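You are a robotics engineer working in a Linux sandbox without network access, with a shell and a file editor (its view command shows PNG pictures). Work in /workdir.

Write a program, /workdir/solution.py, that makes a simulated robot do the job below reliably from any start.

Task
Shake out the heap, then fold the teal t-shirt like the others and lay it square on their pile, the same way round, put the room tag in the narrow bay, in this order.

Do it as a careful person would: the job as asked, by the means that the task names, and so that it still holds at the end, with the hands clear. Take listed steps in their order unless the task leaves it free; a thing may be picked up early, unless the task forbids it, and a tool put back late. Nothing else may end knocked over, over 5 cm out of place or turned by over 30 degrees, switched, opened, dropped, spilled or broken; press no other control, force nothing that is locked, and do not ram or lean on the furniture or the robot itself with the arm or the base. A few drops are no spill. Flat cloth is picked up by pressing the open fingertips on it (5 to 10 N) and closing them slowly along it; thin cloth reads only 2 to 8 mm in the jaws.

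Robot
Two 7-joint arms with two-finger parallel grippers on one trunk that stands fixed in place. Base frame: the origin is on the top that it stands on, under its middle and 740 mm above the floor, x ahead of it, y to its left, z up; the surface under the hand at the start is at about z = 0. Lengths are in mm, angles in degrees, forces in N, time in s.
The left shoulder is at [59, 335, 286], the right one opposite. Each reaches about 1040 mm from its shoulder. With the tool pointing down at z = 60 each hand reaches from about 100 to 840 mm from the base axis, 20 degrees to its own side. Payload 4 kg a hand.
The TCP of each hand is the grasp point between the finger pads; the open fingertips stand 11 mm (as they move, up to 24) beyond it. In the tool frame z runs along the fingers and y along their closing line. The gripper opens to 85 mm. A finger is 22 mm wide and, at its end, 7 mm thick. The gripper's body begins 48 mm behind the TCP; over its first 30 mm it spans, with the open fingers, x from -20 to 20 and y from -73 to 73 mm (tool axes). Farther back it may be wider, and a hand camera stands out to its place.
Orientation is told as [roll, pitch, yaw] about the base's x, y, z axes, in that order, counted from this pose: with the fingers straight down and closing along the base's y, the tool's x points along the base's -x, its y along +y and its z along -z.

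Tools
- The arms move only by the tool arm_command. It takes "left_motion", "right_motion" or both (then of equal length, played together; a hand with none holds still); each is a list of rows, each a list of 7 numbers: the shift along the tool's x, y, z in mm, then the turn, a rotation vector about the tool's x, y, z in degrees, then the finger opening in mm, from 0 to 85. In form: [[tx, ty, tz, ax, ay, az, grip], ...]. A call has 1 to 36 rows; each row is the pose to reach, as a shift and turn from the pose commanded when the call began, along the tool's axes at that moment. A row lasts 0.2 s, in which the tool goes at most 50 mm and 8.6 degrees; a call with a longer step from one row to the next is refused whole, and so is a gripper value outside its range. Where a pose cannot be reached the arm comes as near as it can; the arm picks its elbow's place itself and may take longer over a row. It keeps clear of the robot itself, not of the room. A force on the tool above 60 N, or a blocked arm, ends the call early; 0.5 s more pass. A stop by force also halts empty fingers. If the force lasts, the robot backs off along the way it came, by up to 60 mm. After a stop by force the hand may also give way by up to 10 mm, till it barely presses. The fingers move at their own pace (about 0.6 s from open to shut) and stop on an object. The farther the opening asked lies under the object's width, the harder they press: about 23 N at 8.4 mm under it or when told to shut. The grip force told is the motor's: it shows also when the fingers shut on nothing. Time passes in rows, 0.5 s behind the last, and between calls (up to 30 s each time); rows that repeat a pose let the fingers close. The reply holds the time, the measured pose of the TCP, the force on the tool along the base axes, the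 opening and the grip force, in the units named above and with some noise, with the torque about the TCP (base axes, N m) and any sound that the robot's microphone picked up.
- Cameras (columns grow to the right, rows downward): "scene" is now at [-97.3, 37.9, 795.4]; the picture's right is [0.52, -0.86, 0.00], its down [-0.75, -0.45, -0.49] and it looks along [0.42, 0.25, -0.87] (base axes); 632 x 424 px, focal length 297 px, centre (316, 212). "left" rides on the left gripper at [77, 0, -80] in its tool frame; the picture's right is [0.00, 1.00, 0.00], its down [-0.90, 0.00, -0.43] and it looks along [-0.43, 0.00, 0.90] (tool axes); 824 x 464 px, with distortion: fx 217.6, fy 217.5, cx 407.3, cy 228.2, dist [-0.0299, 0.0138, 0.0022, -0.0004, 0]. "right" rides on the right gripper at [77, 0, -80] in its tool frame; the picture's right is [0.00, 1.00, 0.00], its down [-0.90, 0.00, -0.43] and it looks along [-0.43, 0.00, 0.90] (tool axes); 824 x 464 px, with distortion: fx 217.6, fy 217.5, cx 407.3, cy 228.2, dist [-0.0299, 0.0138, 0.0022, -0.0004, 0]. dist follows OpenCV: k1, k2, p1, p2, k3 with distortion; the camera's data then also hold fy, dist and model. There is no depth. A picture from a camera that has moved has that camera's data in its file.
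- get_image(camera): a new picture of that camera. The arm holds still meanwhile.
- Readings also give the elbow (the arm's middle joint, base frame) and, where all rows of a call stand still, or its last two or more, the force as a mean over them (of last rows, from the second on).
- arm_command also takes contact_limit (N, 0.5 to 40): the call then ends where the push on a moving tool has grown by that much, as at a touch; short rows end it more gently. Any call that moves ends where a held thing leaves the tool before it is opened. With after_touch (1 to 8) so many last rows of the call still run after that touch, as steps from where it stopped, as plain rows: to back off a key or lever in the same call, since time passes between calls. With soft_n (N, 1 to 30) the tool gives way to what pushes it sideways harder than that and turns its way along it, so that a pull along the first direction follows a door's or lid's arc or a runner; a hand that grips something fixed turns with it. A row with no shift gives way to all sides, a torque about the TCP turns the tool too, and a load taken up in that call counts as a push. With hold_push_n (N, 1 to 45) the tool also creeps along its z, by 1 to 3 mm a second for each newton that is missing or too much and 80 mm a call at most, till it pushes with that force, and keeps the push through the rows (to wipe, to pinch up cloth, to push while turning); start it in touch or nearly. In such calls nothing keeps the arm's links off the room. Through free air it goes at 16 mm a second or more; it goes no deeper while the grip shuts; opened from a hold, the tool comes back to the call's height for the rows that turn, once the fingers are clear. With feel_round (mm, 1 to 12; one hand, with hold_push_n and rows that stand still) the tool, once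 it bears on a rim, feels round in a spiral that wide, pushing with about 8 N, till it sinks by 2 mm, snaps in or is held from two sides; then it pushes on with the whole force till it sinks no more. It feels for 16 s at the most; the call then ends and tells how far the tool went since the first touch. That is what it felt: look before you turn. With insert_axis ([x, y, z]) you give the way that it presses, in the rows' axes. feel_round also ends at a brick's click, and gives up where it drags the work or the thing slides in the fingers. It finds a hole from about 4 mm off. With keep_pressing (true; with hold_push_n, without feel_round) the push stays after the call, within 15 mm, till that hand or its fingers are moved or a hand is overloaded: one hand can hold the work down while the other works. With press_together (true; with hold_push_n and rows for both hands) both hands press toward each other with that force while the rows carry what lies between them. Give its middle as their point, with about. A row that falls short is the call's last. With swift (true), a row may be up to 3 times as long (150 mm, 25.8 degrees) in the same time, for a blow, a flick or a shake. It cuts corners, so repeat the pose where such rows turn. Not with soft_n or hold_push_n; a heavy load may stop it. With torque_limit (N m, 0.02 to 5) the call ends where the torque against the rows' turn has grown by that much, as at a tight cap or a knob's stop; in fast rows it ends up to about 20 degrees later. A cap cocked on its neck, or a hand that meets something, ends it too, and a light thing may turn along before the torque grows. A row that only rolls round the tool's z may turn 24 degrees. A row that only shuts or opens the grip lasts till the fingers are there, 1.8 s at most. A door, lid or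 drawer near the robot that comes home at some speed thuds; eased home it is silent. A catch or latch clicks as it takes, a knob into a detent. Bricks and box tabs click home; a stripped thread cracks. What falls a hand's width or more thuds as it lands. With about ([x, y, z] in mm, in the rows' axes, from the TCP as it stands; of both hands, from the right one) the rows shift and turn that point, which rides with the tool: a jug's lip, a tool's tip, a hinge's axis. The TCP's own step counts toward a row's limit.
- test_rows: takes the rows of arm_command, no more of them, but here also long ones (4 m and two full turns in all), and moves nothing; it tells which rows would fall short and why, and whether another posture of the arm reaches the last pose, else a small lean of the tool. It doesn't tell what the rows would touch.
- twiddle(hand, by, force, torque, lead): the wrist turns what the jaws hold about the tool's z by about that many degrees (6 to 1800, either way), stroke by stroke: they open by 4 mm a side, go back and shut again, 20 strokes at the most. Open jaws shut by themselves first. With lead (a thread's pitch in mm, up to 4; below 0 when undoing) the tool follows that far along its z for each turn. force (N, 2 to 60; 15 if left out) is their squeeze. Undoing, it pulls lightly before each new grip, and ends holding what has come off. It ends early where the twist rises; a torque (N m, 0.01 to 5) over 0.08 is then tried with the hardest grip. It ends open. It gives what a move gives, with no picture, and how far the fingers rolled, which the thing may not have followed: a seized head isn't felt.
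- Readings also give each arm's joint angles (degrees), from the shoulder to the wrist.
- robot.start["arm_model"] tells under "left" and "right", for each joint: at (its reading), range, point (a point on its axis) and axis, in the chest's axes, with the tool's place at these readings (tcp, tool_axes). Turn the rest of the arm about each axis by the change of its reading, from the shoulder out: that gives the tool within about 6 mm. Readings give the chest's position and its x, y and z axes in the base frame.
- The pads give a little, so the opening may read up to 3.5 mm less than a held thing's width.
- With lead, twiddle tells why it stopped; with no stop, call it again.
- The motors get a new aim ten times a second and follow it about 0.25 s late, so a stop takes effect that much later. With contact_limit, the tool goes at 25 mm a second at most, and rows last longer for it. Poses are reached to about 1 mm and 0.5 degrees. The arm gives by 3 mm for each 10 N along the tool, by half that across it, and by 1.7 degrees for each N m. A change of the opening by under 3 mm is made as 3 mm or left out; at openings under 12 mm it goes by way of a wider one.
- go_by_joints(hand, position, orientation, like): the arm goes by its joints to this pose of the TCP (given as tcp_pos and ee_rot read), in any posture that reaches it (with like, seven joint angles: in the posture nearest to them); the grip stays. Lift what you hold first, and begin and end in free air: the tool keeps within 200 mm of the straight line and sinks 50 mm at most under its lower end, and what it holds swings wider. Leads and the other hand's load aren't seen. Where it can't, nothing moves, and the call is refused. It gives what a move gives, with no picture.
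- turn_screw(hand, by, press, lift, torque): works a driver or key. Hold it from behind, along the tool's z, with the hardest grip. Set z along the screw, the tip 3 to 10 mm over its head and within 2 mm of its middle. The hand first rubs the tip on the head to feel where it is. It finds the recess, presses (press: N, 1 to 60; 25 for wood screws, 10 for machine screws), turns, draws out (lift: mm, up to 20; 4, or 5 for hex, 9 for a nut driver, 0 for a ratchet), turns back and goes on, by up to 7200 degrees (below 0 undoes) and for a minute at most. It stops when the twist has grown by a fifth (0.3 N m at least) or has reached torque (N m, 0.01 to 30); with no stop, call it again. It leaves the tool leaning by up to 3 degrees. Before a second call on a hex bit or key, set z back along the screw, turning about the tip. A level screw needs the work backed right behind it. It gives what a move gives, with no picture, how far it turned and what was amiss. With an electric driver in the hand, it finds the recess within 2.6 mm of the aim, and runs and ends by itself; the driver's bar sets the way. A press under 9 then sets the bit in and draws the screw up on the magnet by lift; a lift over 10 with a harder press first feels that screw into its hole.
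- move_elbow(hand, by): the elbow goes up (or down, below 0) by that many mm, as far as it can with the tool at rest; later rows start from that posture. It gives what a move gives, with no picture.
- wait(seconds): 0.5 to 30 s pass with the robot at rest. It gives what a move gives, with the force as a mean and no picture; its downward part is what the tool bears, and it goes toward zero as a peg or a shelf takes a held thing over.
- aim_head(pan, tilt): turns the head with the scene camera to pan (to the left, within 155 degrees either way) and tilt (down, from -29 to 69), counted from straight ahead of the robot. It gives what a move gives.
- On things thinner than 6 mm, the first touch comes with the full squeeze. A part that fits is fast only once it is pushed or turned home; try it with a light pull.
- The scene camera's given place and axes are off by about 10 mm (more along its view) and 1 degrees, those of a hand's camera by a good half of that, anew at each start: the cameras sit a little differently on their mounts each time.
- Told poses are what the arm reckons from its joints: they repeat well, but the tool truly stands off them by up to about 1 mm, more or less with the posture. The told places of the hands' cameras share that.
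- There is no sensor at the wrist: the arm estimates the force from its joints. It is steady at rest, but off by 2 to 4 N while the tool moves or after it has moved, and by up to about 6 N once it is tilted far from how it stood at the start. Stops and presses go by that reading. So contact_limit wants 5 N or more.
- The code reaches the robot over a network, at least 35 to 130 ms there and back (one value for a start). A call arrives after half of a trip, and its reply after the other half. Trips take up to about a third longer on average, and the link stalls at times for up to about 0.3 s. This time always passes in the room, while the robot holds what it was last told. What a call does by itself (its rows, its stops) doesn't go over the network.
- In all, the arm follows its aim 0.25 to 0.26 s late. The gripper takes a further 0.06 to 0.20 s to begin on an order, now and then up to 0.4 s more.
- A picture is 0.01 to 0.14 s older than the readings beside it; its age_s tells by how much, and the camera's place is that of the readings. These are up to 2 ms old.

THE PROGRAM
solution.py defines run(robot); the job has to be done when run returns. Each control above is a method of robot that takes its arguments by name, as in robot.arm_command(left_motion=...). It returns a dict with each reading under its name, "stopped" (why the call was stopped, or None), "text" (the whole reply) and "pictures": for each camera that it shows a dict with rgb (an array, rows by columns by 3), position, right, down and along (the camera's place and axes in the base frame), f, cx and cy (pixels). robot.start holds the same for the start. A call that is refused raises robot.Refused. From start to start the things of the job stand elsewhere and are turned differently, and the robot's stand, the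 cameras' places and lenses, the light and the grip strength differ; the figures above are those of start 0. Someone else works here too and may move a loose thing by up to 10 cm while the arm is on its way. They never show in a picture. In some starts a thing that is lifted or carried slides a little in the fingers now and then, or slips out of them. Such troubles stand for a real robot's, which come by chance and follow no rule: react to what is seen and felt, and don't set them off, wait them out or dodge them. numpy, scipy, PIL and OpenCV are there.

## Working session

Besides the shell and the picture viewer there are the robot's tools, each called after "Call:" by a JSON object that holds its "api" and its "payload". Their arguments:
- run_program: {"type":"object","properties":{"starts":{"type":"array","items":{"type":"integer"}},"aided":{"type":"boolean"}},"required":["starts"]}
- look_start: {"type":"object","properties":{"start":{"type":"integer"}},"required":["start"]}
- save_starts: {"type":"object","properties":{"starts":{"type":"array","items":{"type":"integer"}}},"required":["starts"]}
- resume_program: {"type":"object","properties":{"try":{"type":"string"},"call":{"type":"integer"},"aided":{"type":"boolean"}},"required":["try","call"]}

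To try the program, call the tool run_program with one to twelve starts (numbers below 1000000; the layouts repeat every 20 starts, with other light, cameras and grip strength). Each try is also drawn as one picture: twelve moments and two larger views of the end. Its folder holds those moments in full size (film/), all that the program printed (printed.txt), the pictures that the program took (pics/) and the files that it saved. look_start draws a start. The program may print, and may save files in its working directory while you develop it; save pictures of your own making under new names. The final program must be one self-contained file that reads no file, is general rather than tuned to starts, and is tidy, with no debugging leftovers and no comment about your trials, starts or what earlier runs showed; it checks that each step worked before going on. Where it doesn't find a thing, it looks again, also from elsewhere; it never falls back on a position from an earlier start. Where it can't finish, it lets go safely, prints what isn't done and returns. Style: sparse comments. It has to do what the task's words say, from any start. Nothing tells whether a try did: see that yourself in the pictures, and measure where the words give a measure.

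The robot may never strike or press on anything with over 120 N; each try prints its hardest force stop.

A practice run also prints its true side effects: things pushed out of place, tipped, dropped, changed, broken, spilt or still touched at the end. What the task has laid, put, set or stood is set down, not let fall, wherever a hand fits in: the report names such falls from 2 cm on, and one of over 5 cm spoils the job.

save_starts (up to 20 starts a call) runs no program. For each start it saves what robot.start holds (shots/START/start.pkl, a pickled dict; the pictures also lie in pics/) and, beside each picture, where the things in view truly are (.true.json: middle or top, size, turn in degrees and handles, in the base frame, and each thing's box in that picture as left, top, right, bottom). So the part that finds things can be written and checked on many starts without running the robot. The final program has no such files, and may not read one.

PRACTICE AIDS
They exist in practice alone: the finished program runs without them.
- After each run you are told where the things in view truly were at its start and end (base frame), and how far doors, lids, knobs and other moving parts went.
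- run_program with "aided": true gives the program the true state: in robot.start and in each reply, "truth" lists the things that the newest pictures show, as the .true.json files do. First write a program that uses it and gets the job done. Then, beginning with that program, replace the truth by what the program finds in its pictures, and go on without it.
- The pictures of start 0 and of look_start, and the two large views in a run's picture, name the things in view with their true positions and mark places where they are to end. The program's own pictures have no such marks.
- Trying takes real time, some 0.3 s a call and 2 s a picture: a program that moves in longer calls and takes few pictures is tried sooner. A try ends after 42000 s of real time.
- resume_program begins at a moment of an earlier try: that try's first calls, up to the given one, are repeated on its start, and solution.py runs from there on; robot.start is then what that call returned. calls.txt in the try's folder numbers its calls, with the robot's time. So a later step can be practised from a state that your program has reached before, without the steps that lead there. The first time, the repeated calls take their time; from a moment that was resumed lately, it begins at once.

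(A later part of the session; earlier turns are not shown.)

View /workdir/view/heaps.png

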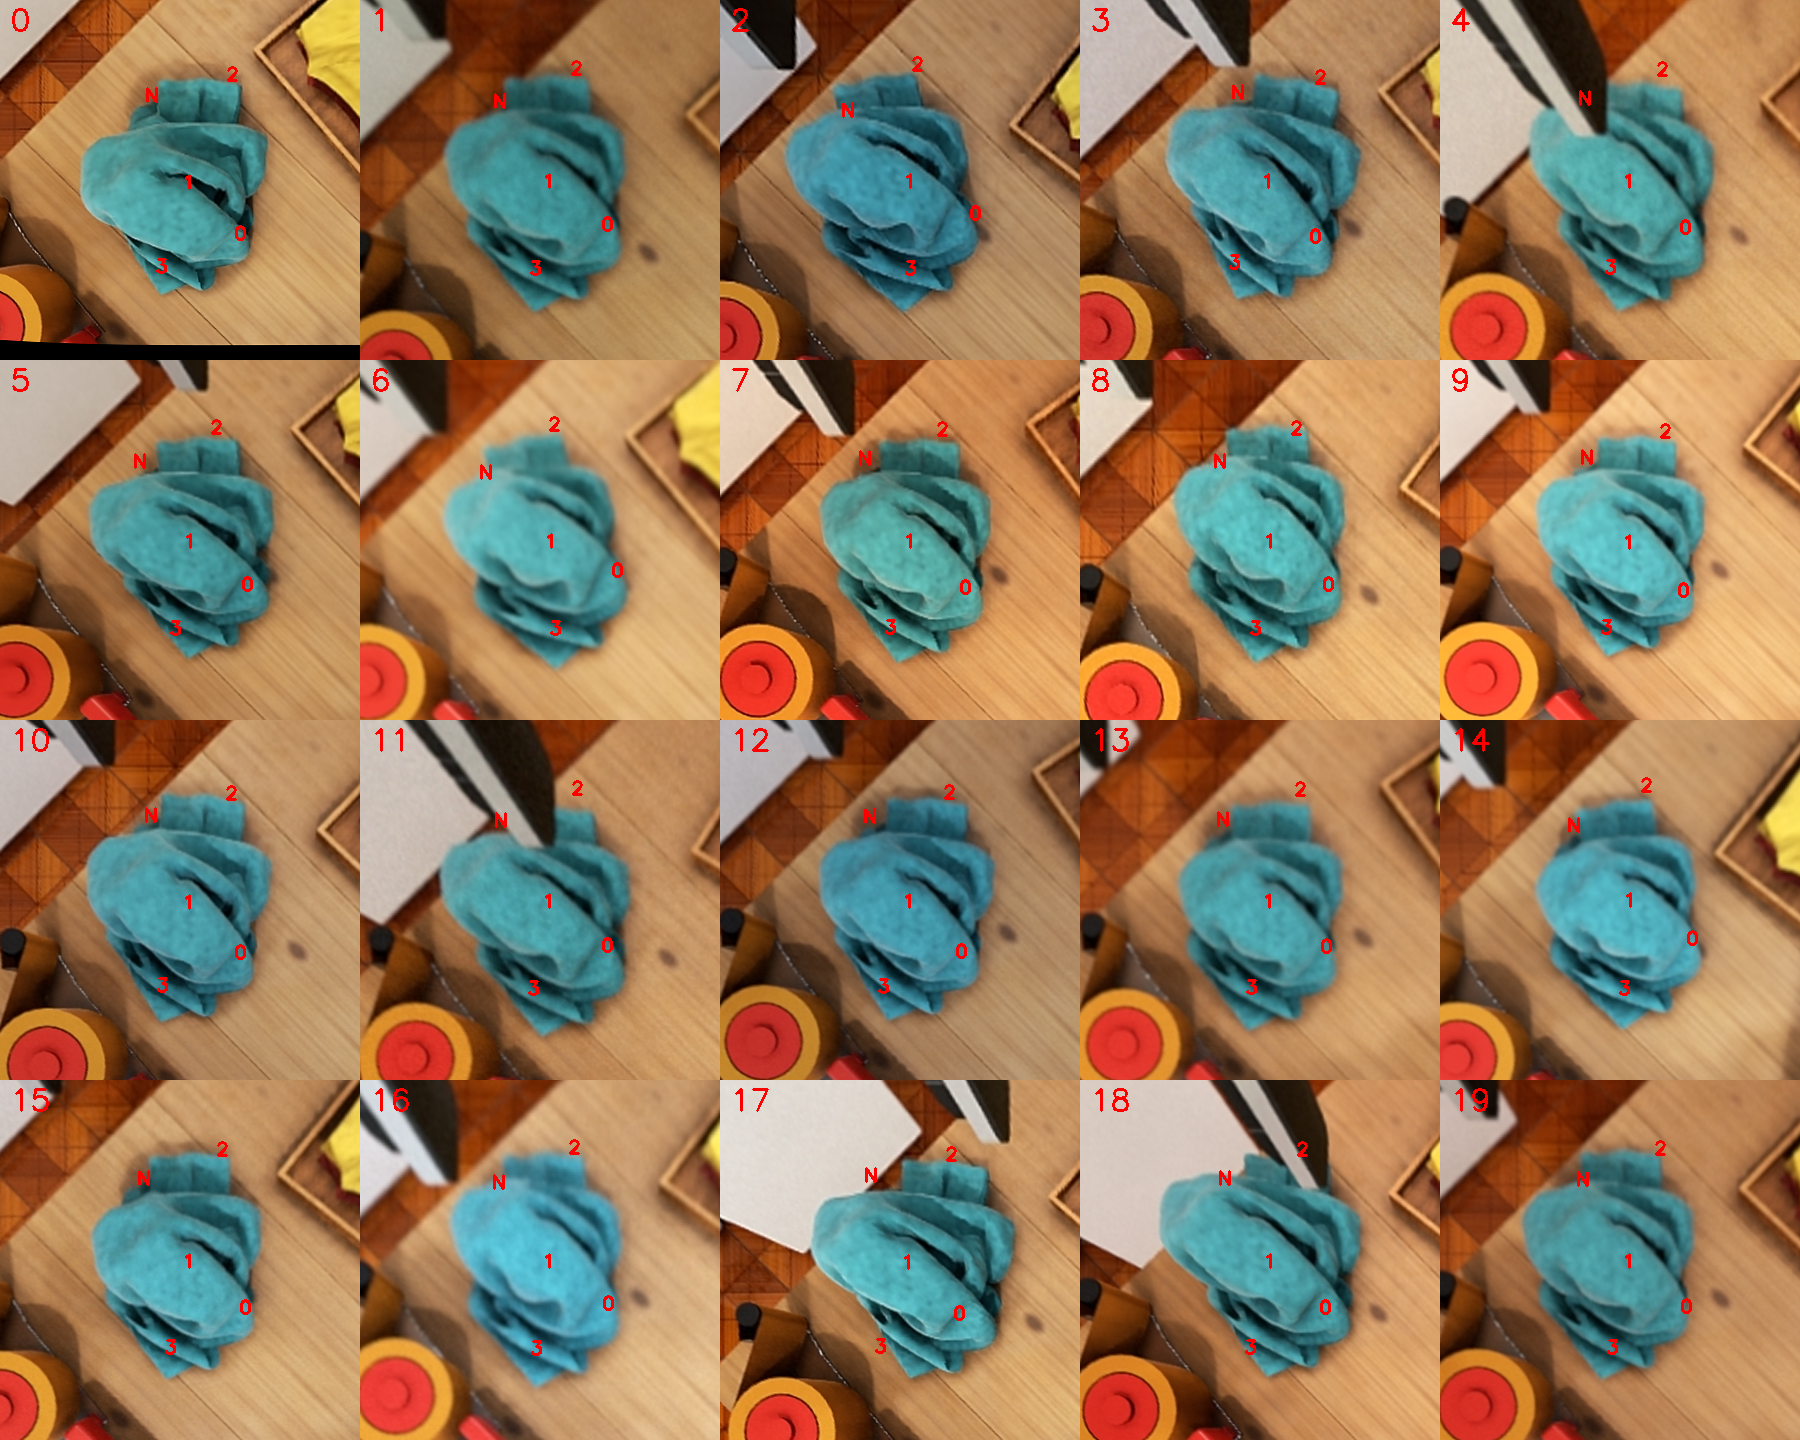

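View /workdir/view/top.png

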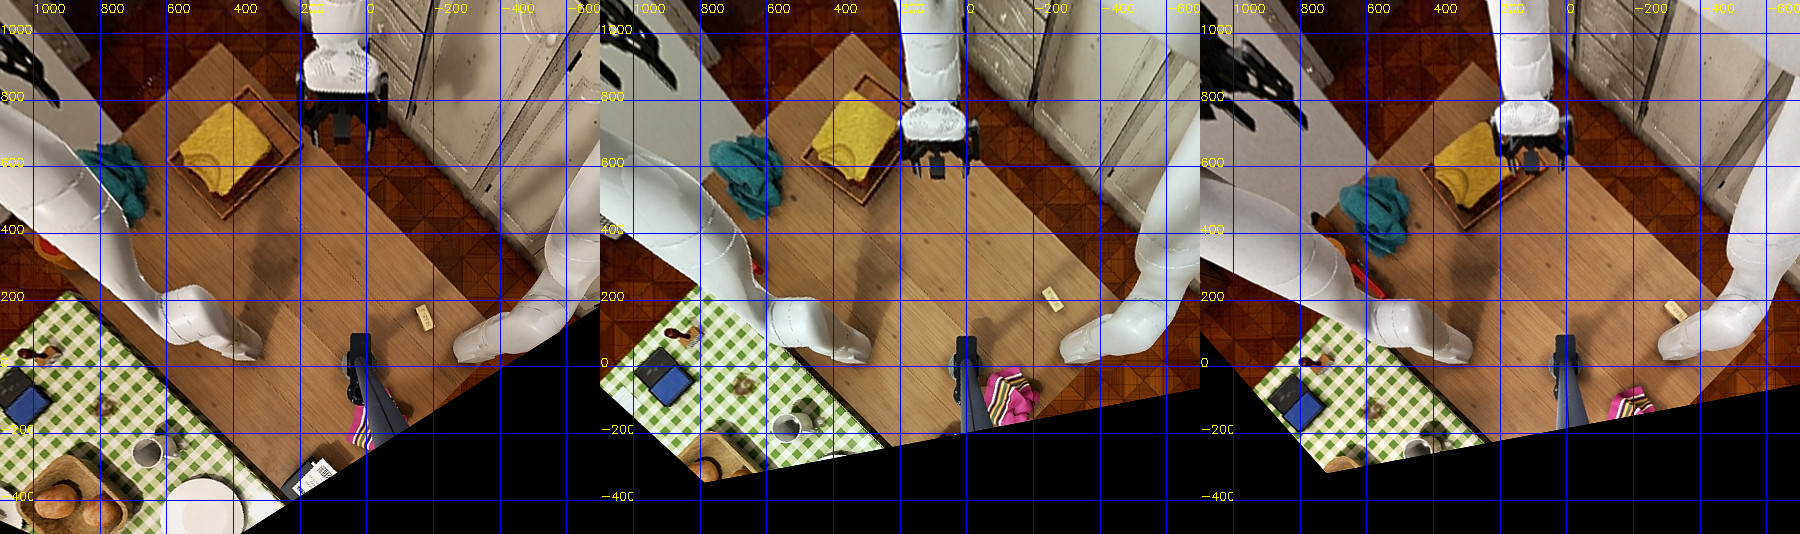

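```bash
cd /workdir; mkdir -p exp; cat > lib0.py <<'E'
import numpy as np, cv2, time, pickle
from scipy.spatial.transform import Rotation as Rot

R0 = np.diag([-1.0, 1.0, -1.0])
HANDS = ("left", "right")

def rot(roll=0, pitch=0, yaw=0):
    return Rot.from_euler("xyz", [roll, pitch, yaw], degrees=True).as_matrix() @ R0

def lean(yaw, tilt=0.0, toward=0.0):
    a = np.radians(toward)
    axis = np.array([np.sin(a), -np.cos(a), 0.0])
    return Rot.from_rotvec(axis * np.radians(tilt)).as_matrix() @ rot(yaw=yaw)

class Bot:
    def __init__(self, robot):
        self.r = robot
        self.take(robot.start)
        self.grip = {h: float(np.clip(robot.start[h + "_width"], 0, 85)) for h in HANDS}
        for h in HANDS:
            if robot.start[h + "_finger_force"] > 5: self.grip[h] = 0.0
        self.n = 0

    def take(self, reply):
        if "left_tcp_pos" in reply:
            self.s = reply
        return reply

    def pos(self, h): return np.array(self.s[h + "_tcp_pos"], float)
    def ori(self, h): return rot(*self.s[h + "_ee_rot"])

    def move(self, left=None, right=None, speed=45.0, turn=8.0, **kw):
        """Waypoints (position, orientation, grip); None keeps the value before."""
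        plan = {h: w for h, w in (("left", left), ("right", right)) if w is not None}
        plan = {h: (w if isinstance(w, list) else [w]) for h, w in plan.items()}
        n = max(len(w) for w in plan.values())
        cur = {h: (self.pos(h), self.ori(h), self.grip[h]) for h in plan}
        track = {h: [] for h in plan}
        for i in range(n):
            goal = {}
            for h, w in plan.items():
                p, R, g = (tuple(w[min(i, len(w) - 1)]) + (None, None))[:3]
                goal[h] = (cur[h][0] if p is None else np.array(p, float), cur[h][1] if R is None else R, cur[h][2] if g is None else g)
            rv = {h: Rot.from_matrix(cur[h][1].T @ goal[h][1]).as_rotvec() for h in plan}
            k = max(max(np.linalg.norm(goal[h][0] - cur[h][0]) / speed, np.degrees(np.linalg.norm(rv[h])) / turn) for h in plan)
            k = max(1, int(np.ceil(k)))
            for h in plan:
                for j in range(1, k + 1):
                    f = j / k
                    track[h].append((cur[h][0] + f * (goal[h][0] - cur[h][0]), cur[h][1] @ Rot.from_rotvec(f * rv[h]).as_matrix(), cur[h][2] + f * (goal[h][2] - cur[h][2])))
            cur = goal
        return self.play(track, **kw)

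    def play(self, track, **kw):
        base = {h: (self.pos(h), self.ori(h)) for h in track}
        total = len(next(iter(track.values())))
        for a in range(0, total, 36):
            args = {}
            for h, t in track.items():
                p0, Rb = base[h]
                args[h + "_motion"] = [[*map(float, Rb.T @ (p - p0)), *map(float, Rot.from_matrix(Rb.T @ R).as_rotvec(degrees=True)), float(np.clip(g, 0, 85))] for p, R, g in t[a:a + 36]]
                base[h] = t[a:a + 36][-1][:2]
                self.grip[h] = t[a:a + 36][-1][2]
            t0 = time.time()
            reply = self.take(self.r.arm_command(**args, **kw))
            print("MOVE", len(args[h + "_motion"]), "rows", kw, "t=%.1f" % reply["t"], "real %.1f" % (time.time() - t0), reply["stopped"],
                  *[(h, reply[h + "_tcp_pos"], "err %.1f" % np.linalg.norm(self.pos(h) - base[h][0]), reply[h + "_width"], reply[h + "_contact_force"]) for h in track], list(reply.get("pictures", {})))
            if reply["stopped"]:
                print(reply["text"])
                break
        return reply

    def look(self, cam):
        t0 = time.time()
        reply = self.take(self.r.get_image(camera=cam))
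        print("LOOK", cam, "real %.1f" % (time.time() - t0), [t for t in reply.get("truth", []) if "teal" in t["name"]])
        return reply["pictures"][cam]
E
cat > exp/e1.py <<'E'
def run(robot):
    b = Bot(robot)
    T = {t["name"]: t for t in robot.start["truth"]}
    c = np.array(T["teal t-shirt"]["centre"]); y = np.array(T["folded yellow t-shirt"]["centre"])
    r = b.move(left=([y[0]-20, y[1], 170], rot(yaw=0)), right=([250, -150, 330], rot()))
    print(r["text"])
    b.look("left")
    b.move(left=[([y[0], y[1], 250],), ([c[0], c[1], 250],), ([c[0], c[1], 130],)])
    b.look("left")
    b.move(left=([c[0], c[1], 60],))
    b.move(left=[(None, None, 40), (None, None, 0), (None, None, 0)])
    b.move(left=[([c[0], c[1], 600],)])
    b.take(robot.aim_head(pan=20, tilt=45))
    b.move(left=[([380, 200, 620],)], right=([200, -200, 330], rot()))
    b.look("scene"); b.look("right"); b.look("left")
E
cat lib0.py exp/e1.py > solution.py
```

```text
(no output)
```

Call:
{"api": "run_program", "payload": {"starts": [1], "aided": true}}

```text
start 1: the program ran to its end; ended at 19 s after 12 calls; force stops 0; side effects: washing tee is still touched; picture: runs/002_start1/film.png
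truly, at the start (base frame, mm): teal t-shirt middle [498.0, 695.0, 32.0], its own corners (two of the hem, then the upper outer ends) [[448.0, 634.0, 1.0], [491.0, 693.0, 1.0], [604.0, 665.0, 1.0], [404.0, 706.0, 1.0]], the middle of its top edge [571.0, 742.0, 5.0], 21% lying open; room tag middle [144.0, -195.0, 9.0], turned 26.0 degrees; narrow bay top [697.0, 267.0, 6.0], turned 44.0 degrees; red tape gun middle [303.0, 791.0, 29.0], turned 45.0 degrees; folded yellow t-shirt middle [592.0, 378.0, 37.0], turned 45.0 degrees; folded red t-shirt middle [587.0, 383.0, 16.0], turned 43.0 degrees; washing tray middle [609.0, 358.0, 9.0], turned 44.0 degrees
truly, at the end (base frame, mm): teal t-shirt middle [431.0, 402.0, 468.0], its own corners (two of the hem, then the upper outer ends) [[418.0, 366.0, 398.0], [419.0, 407.0, 465.0], [512.0, 394.0, 397.0], [373.0, 349.0, 319.0]], the middle of its top edge [483.0, 435.0, 396.0], 12% lying open; room tag middle [144.0, -195.0, 9.0], turned 26.0 degrees; narrow bay top [697.0, 267.0, 6.0], turned 44.0 degrees
.0]
chest position: [0.0, -0.1, 285.8]
chest axes: [[1.0, 0.0, 0.0], [0.0, 1.0, 0.0], [0.0, 0.0, 1.0]]
head pan, tilt: [32.4, 59.6]
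LOOK left real 2.0 [{'name': 'teal t-shirt', 'centre': [498.0, 695.0, 32.0], 'corners': [[617.0, 651.0, 9.0], [597.0, 739.0, 2.0], [376.0, 709.0, 3.0], [392.0, 655.0, 4.0]], 'top_z': 111.0, 'own_corners': [[448.0, 634.0, 1.0], [491.0, 693.0, 1.0], [604.0, 665.0, 1.0], [404.0, 706.0, 1.0]], 'lies_open': 0.21, 'neck': [571.0, 742.0, 5.0]}]
MOVE 13 rows {} t=6.7 real 11.7 None ('left', [497.9, 693.7, 129.5], 'err 1.4', 85.3, [-0.8, 1.0, 1.6]) []
LOOK left real 2.2 [{'name': 'teal t-shirt', 'centre': [498.0, 695.0, 32.0], 'corners': [[617.0, 651.0, 9.0], [597.0, 739.0, 2.0], [376.0, 709.0, 3.0], [392.0, 655.0, 4.0]], 'top_z': 111.0, 'own_corners': [[448.0, 634.0, 1.0], [491.0, 693.0, 1.0], [604.0, 665.0, 1.0], [404.0, 706.0, 1.0]], 'lies_open': 0.21, 'neck': [571.0, 742.0, 5.0]}]
MOVE 2 rows {} t=7.8 real 18.1 None ('left', [498.3, 695.9, 60.6], 'err 1.1', 85.3, [0.1, 0.8, 0.4]) []
MOVE 3 rows {} t=10.9 real 144.5 None ('left', [498.4, 695.3, 60.9], 'err 0.7', 11.6, [0.6, 0.2, 1.5]) []
MOVE 12 rows {} t=14.8 real 218.4 None ('left', [497.8, 694.7, 429.5], 'err 170.5', 11.6, [-0.7, 1.0, 0.5]) []
MOVE 13 rows {} t=18.7 real 135.7 None ('left', [428.2, 409.3, 539.4], 'err 229.4', 11.6, [-0.7, 1.7, 1.1]) ('right', [219.4, -180.6, 329.9], 'err 27.4', 85.3, [0.6, 0.4, -0.7]) []
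LOOK scene real 4.7 [{'name': 'teal t-shirt', 'centre': [431.0, 402.0, 468.0], 'corners': [[529.0, 390.0, 408.0], [516.0, 449.0, 468.0], [361.0, 413.0, 396.0], [393.0, 318.0, 397.0]], 'top_z': 568.0, 'own_corners': [[421.0, 369.0, 398.0], [419.0, 407.0, 465.0], [512.0, 392.0, 398.0], [372.0, 352.0, 318.0]], 'lies_open': 0.12, 'neck': [483.0, 433.0, 396.0]}]
LOOK right real 5.6 [{'name': 'teal t-shirt', 'centre': [431.0, 402.0, 468.0], 'corners': [[529.0, 391.0, 408.0], [516.0, 450.0, 468.0], [361.0, 412.0, 396.0], [392.0, 317.0, 398.0]], 'top_z': 568.0, 'own_corners': [[420.0, 368.0, 398.0], [419.0, 407.0, 465.0], [512.0, 393.0, 398.0], [370.0, 350.0, 319.0]], 'lies_open': 0.12, 'neck': [483.0, 435.0, 396.0]}]
LOOK left real 6.7 [{'name': 'teal t-shirt', 'centre': [431.0, 402.0, 468.0], 'corners': [[529.0, 394.0, 408.0], [516.0, 451.0, 469.0], [360.0, 411.0, 396.0], [395.0, 317.0, 398.0]], 'top_z': 568.0, 'own_corners': [[418.0, 366.0, 398.0], [419.0, 407.0, 465.0], [512.0, 394.0, 397.0], [371.0, 349.0, 319.0]], 'lies_open': 0.12, 'neck': [483.0, 436.0, 396.0]}]
```

View /workdir/runs/002_start1/film.png

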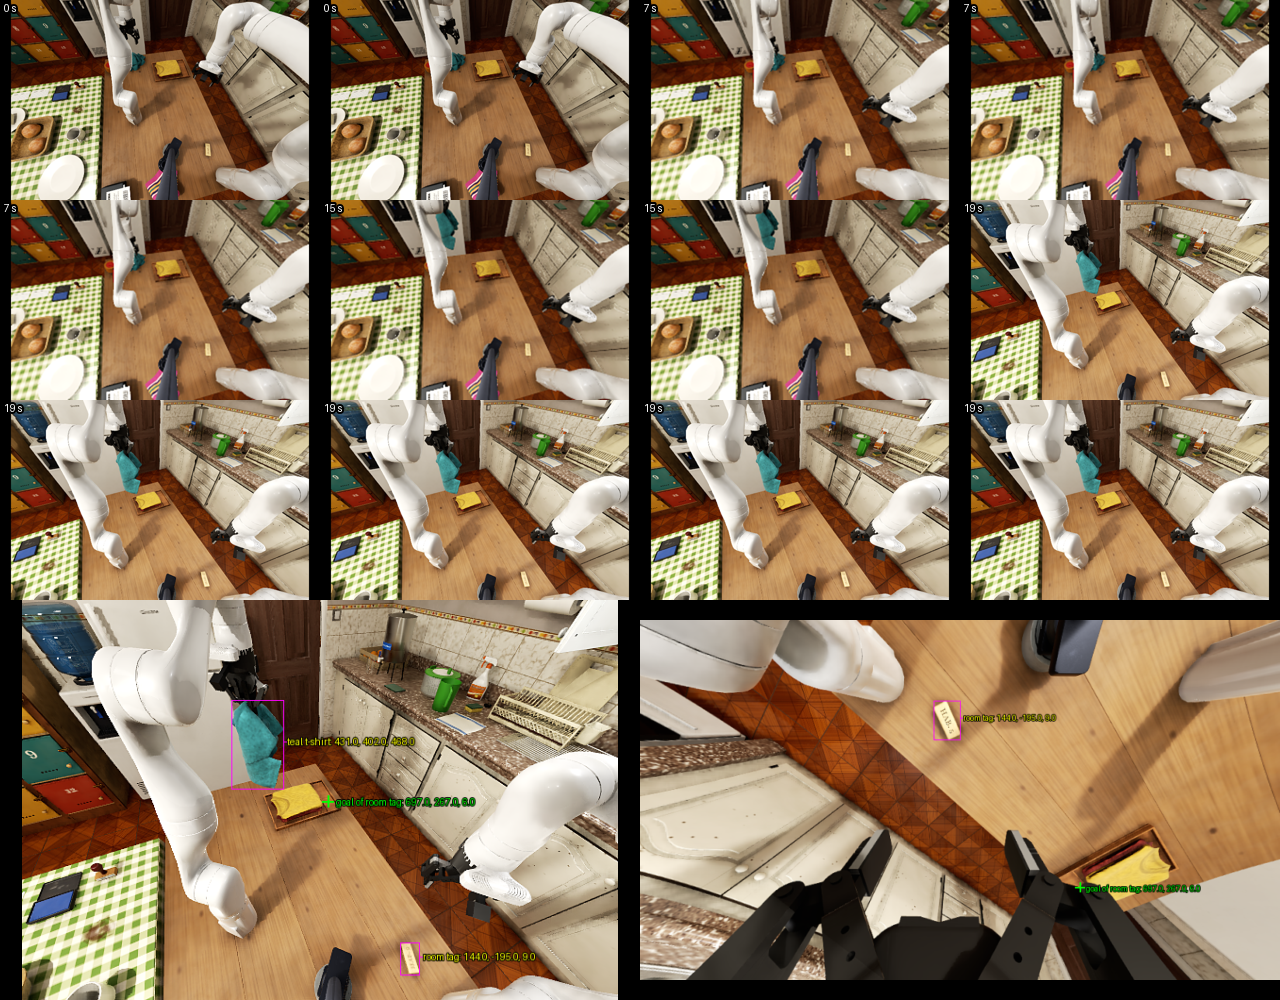

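```bash
cd /workdir; python3 - <<'E'
import cv2,numpy as np
d='runs/002_start1/pics/'
ims=[cv2.imread(d+f) for f in ('002_left.png','005_left.png','013_right.png','014_left.png')]
cv2.imwrite('view/a.png',np.vstack([np.hstack(ims[:2]),np.hstack(ims[2:])]))
E
python3 -c "import mujoco" ; python3 - <<'E'
import importlib.metadata as m
print([ (d.name,d.version) for d in m.distributions()])
E
lscpu | head -30; which as ld make perl node java
```

```text
[('opencv-python-headless', '4.12.0.88'), ('PyOpenGL', '3.1.10'), ('scipy', '1.16.1'), ('pillow', '12.3.0'), ('fsspec', '2024.12.0'), ('numpy', '2.3.5'), ('absl-py', '2.2.2'), ('glfw', '2.10.0'), ('mujoco', '3.10.0'), ('etils', '1.12.0'), ('typing_extensions', '4.15.0'), ('importlib_resources', '6.4.4'), ('zipp', '3.21.0')]bash: lscpu: command not found
which: no as in (/usr/local/sbin:/usr/local/bin:/usr/sbin:/usr/bin:/sbin:/bin)
which: no ld in (/usr/local/sbin:/usr/local/bin:/usr/sbin:/usr/bin:/sbin:/bin)
which: no make in (/usr/local/sbin:/usr/local/bin:/usr/sbin:/usr/bin:/sbin:/bin)
which: no perl in (/usr/local/sbin:/usr/local/bin:/usr/sbin:/usr/bin:/sbin:/bin)
which: no node in (/usr/local/sbin:/usr/local/bin:/usr/sbin:/usr/bin:/sbin:/bin)
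which: no java in (/usr/local/sbin:/usr/local/bin:/usr/sbin:/usr/bin:/sbin:/bin)
```

View /workdir/view/a.png

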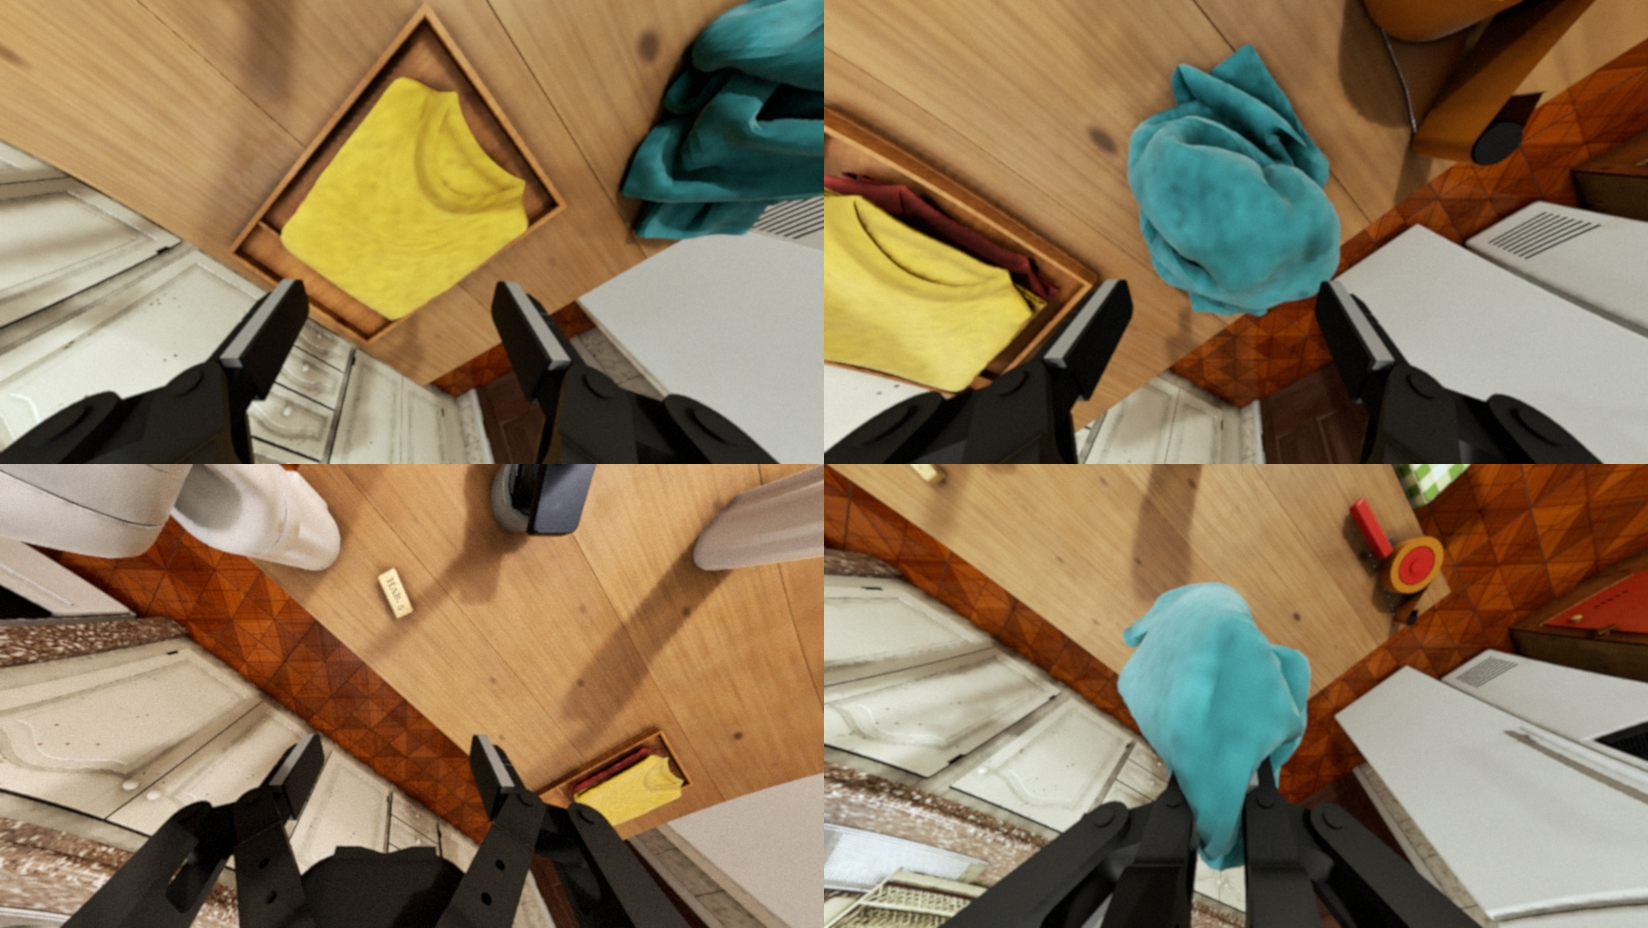

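```bash
cd /workdir; cat > exp/e2.py <<'E'
def run(robot):
    print("T0", time.time())
    b = Bot(robot)
    T = {t["name"]: t for t in robot.start["truth"]}
    bay = T["narrow bay"]; a = np.radians(bay["yaw"])
    y = np.array(bay["top"][:2]) + 120 * np.array([-np.sin(a), np.cos(a)])
    b.move(left=([y[0]+20, y[1]+20, 200], rot(yaw=45)), right=([330, -100, 330], rot(yaw=20)))
    b.look("left"); b.look("right"); b.look("scene")
    print("T1", time.time())
E
cat lib0.py exp/e2.py > solution.py
```

```text
(no output)
```

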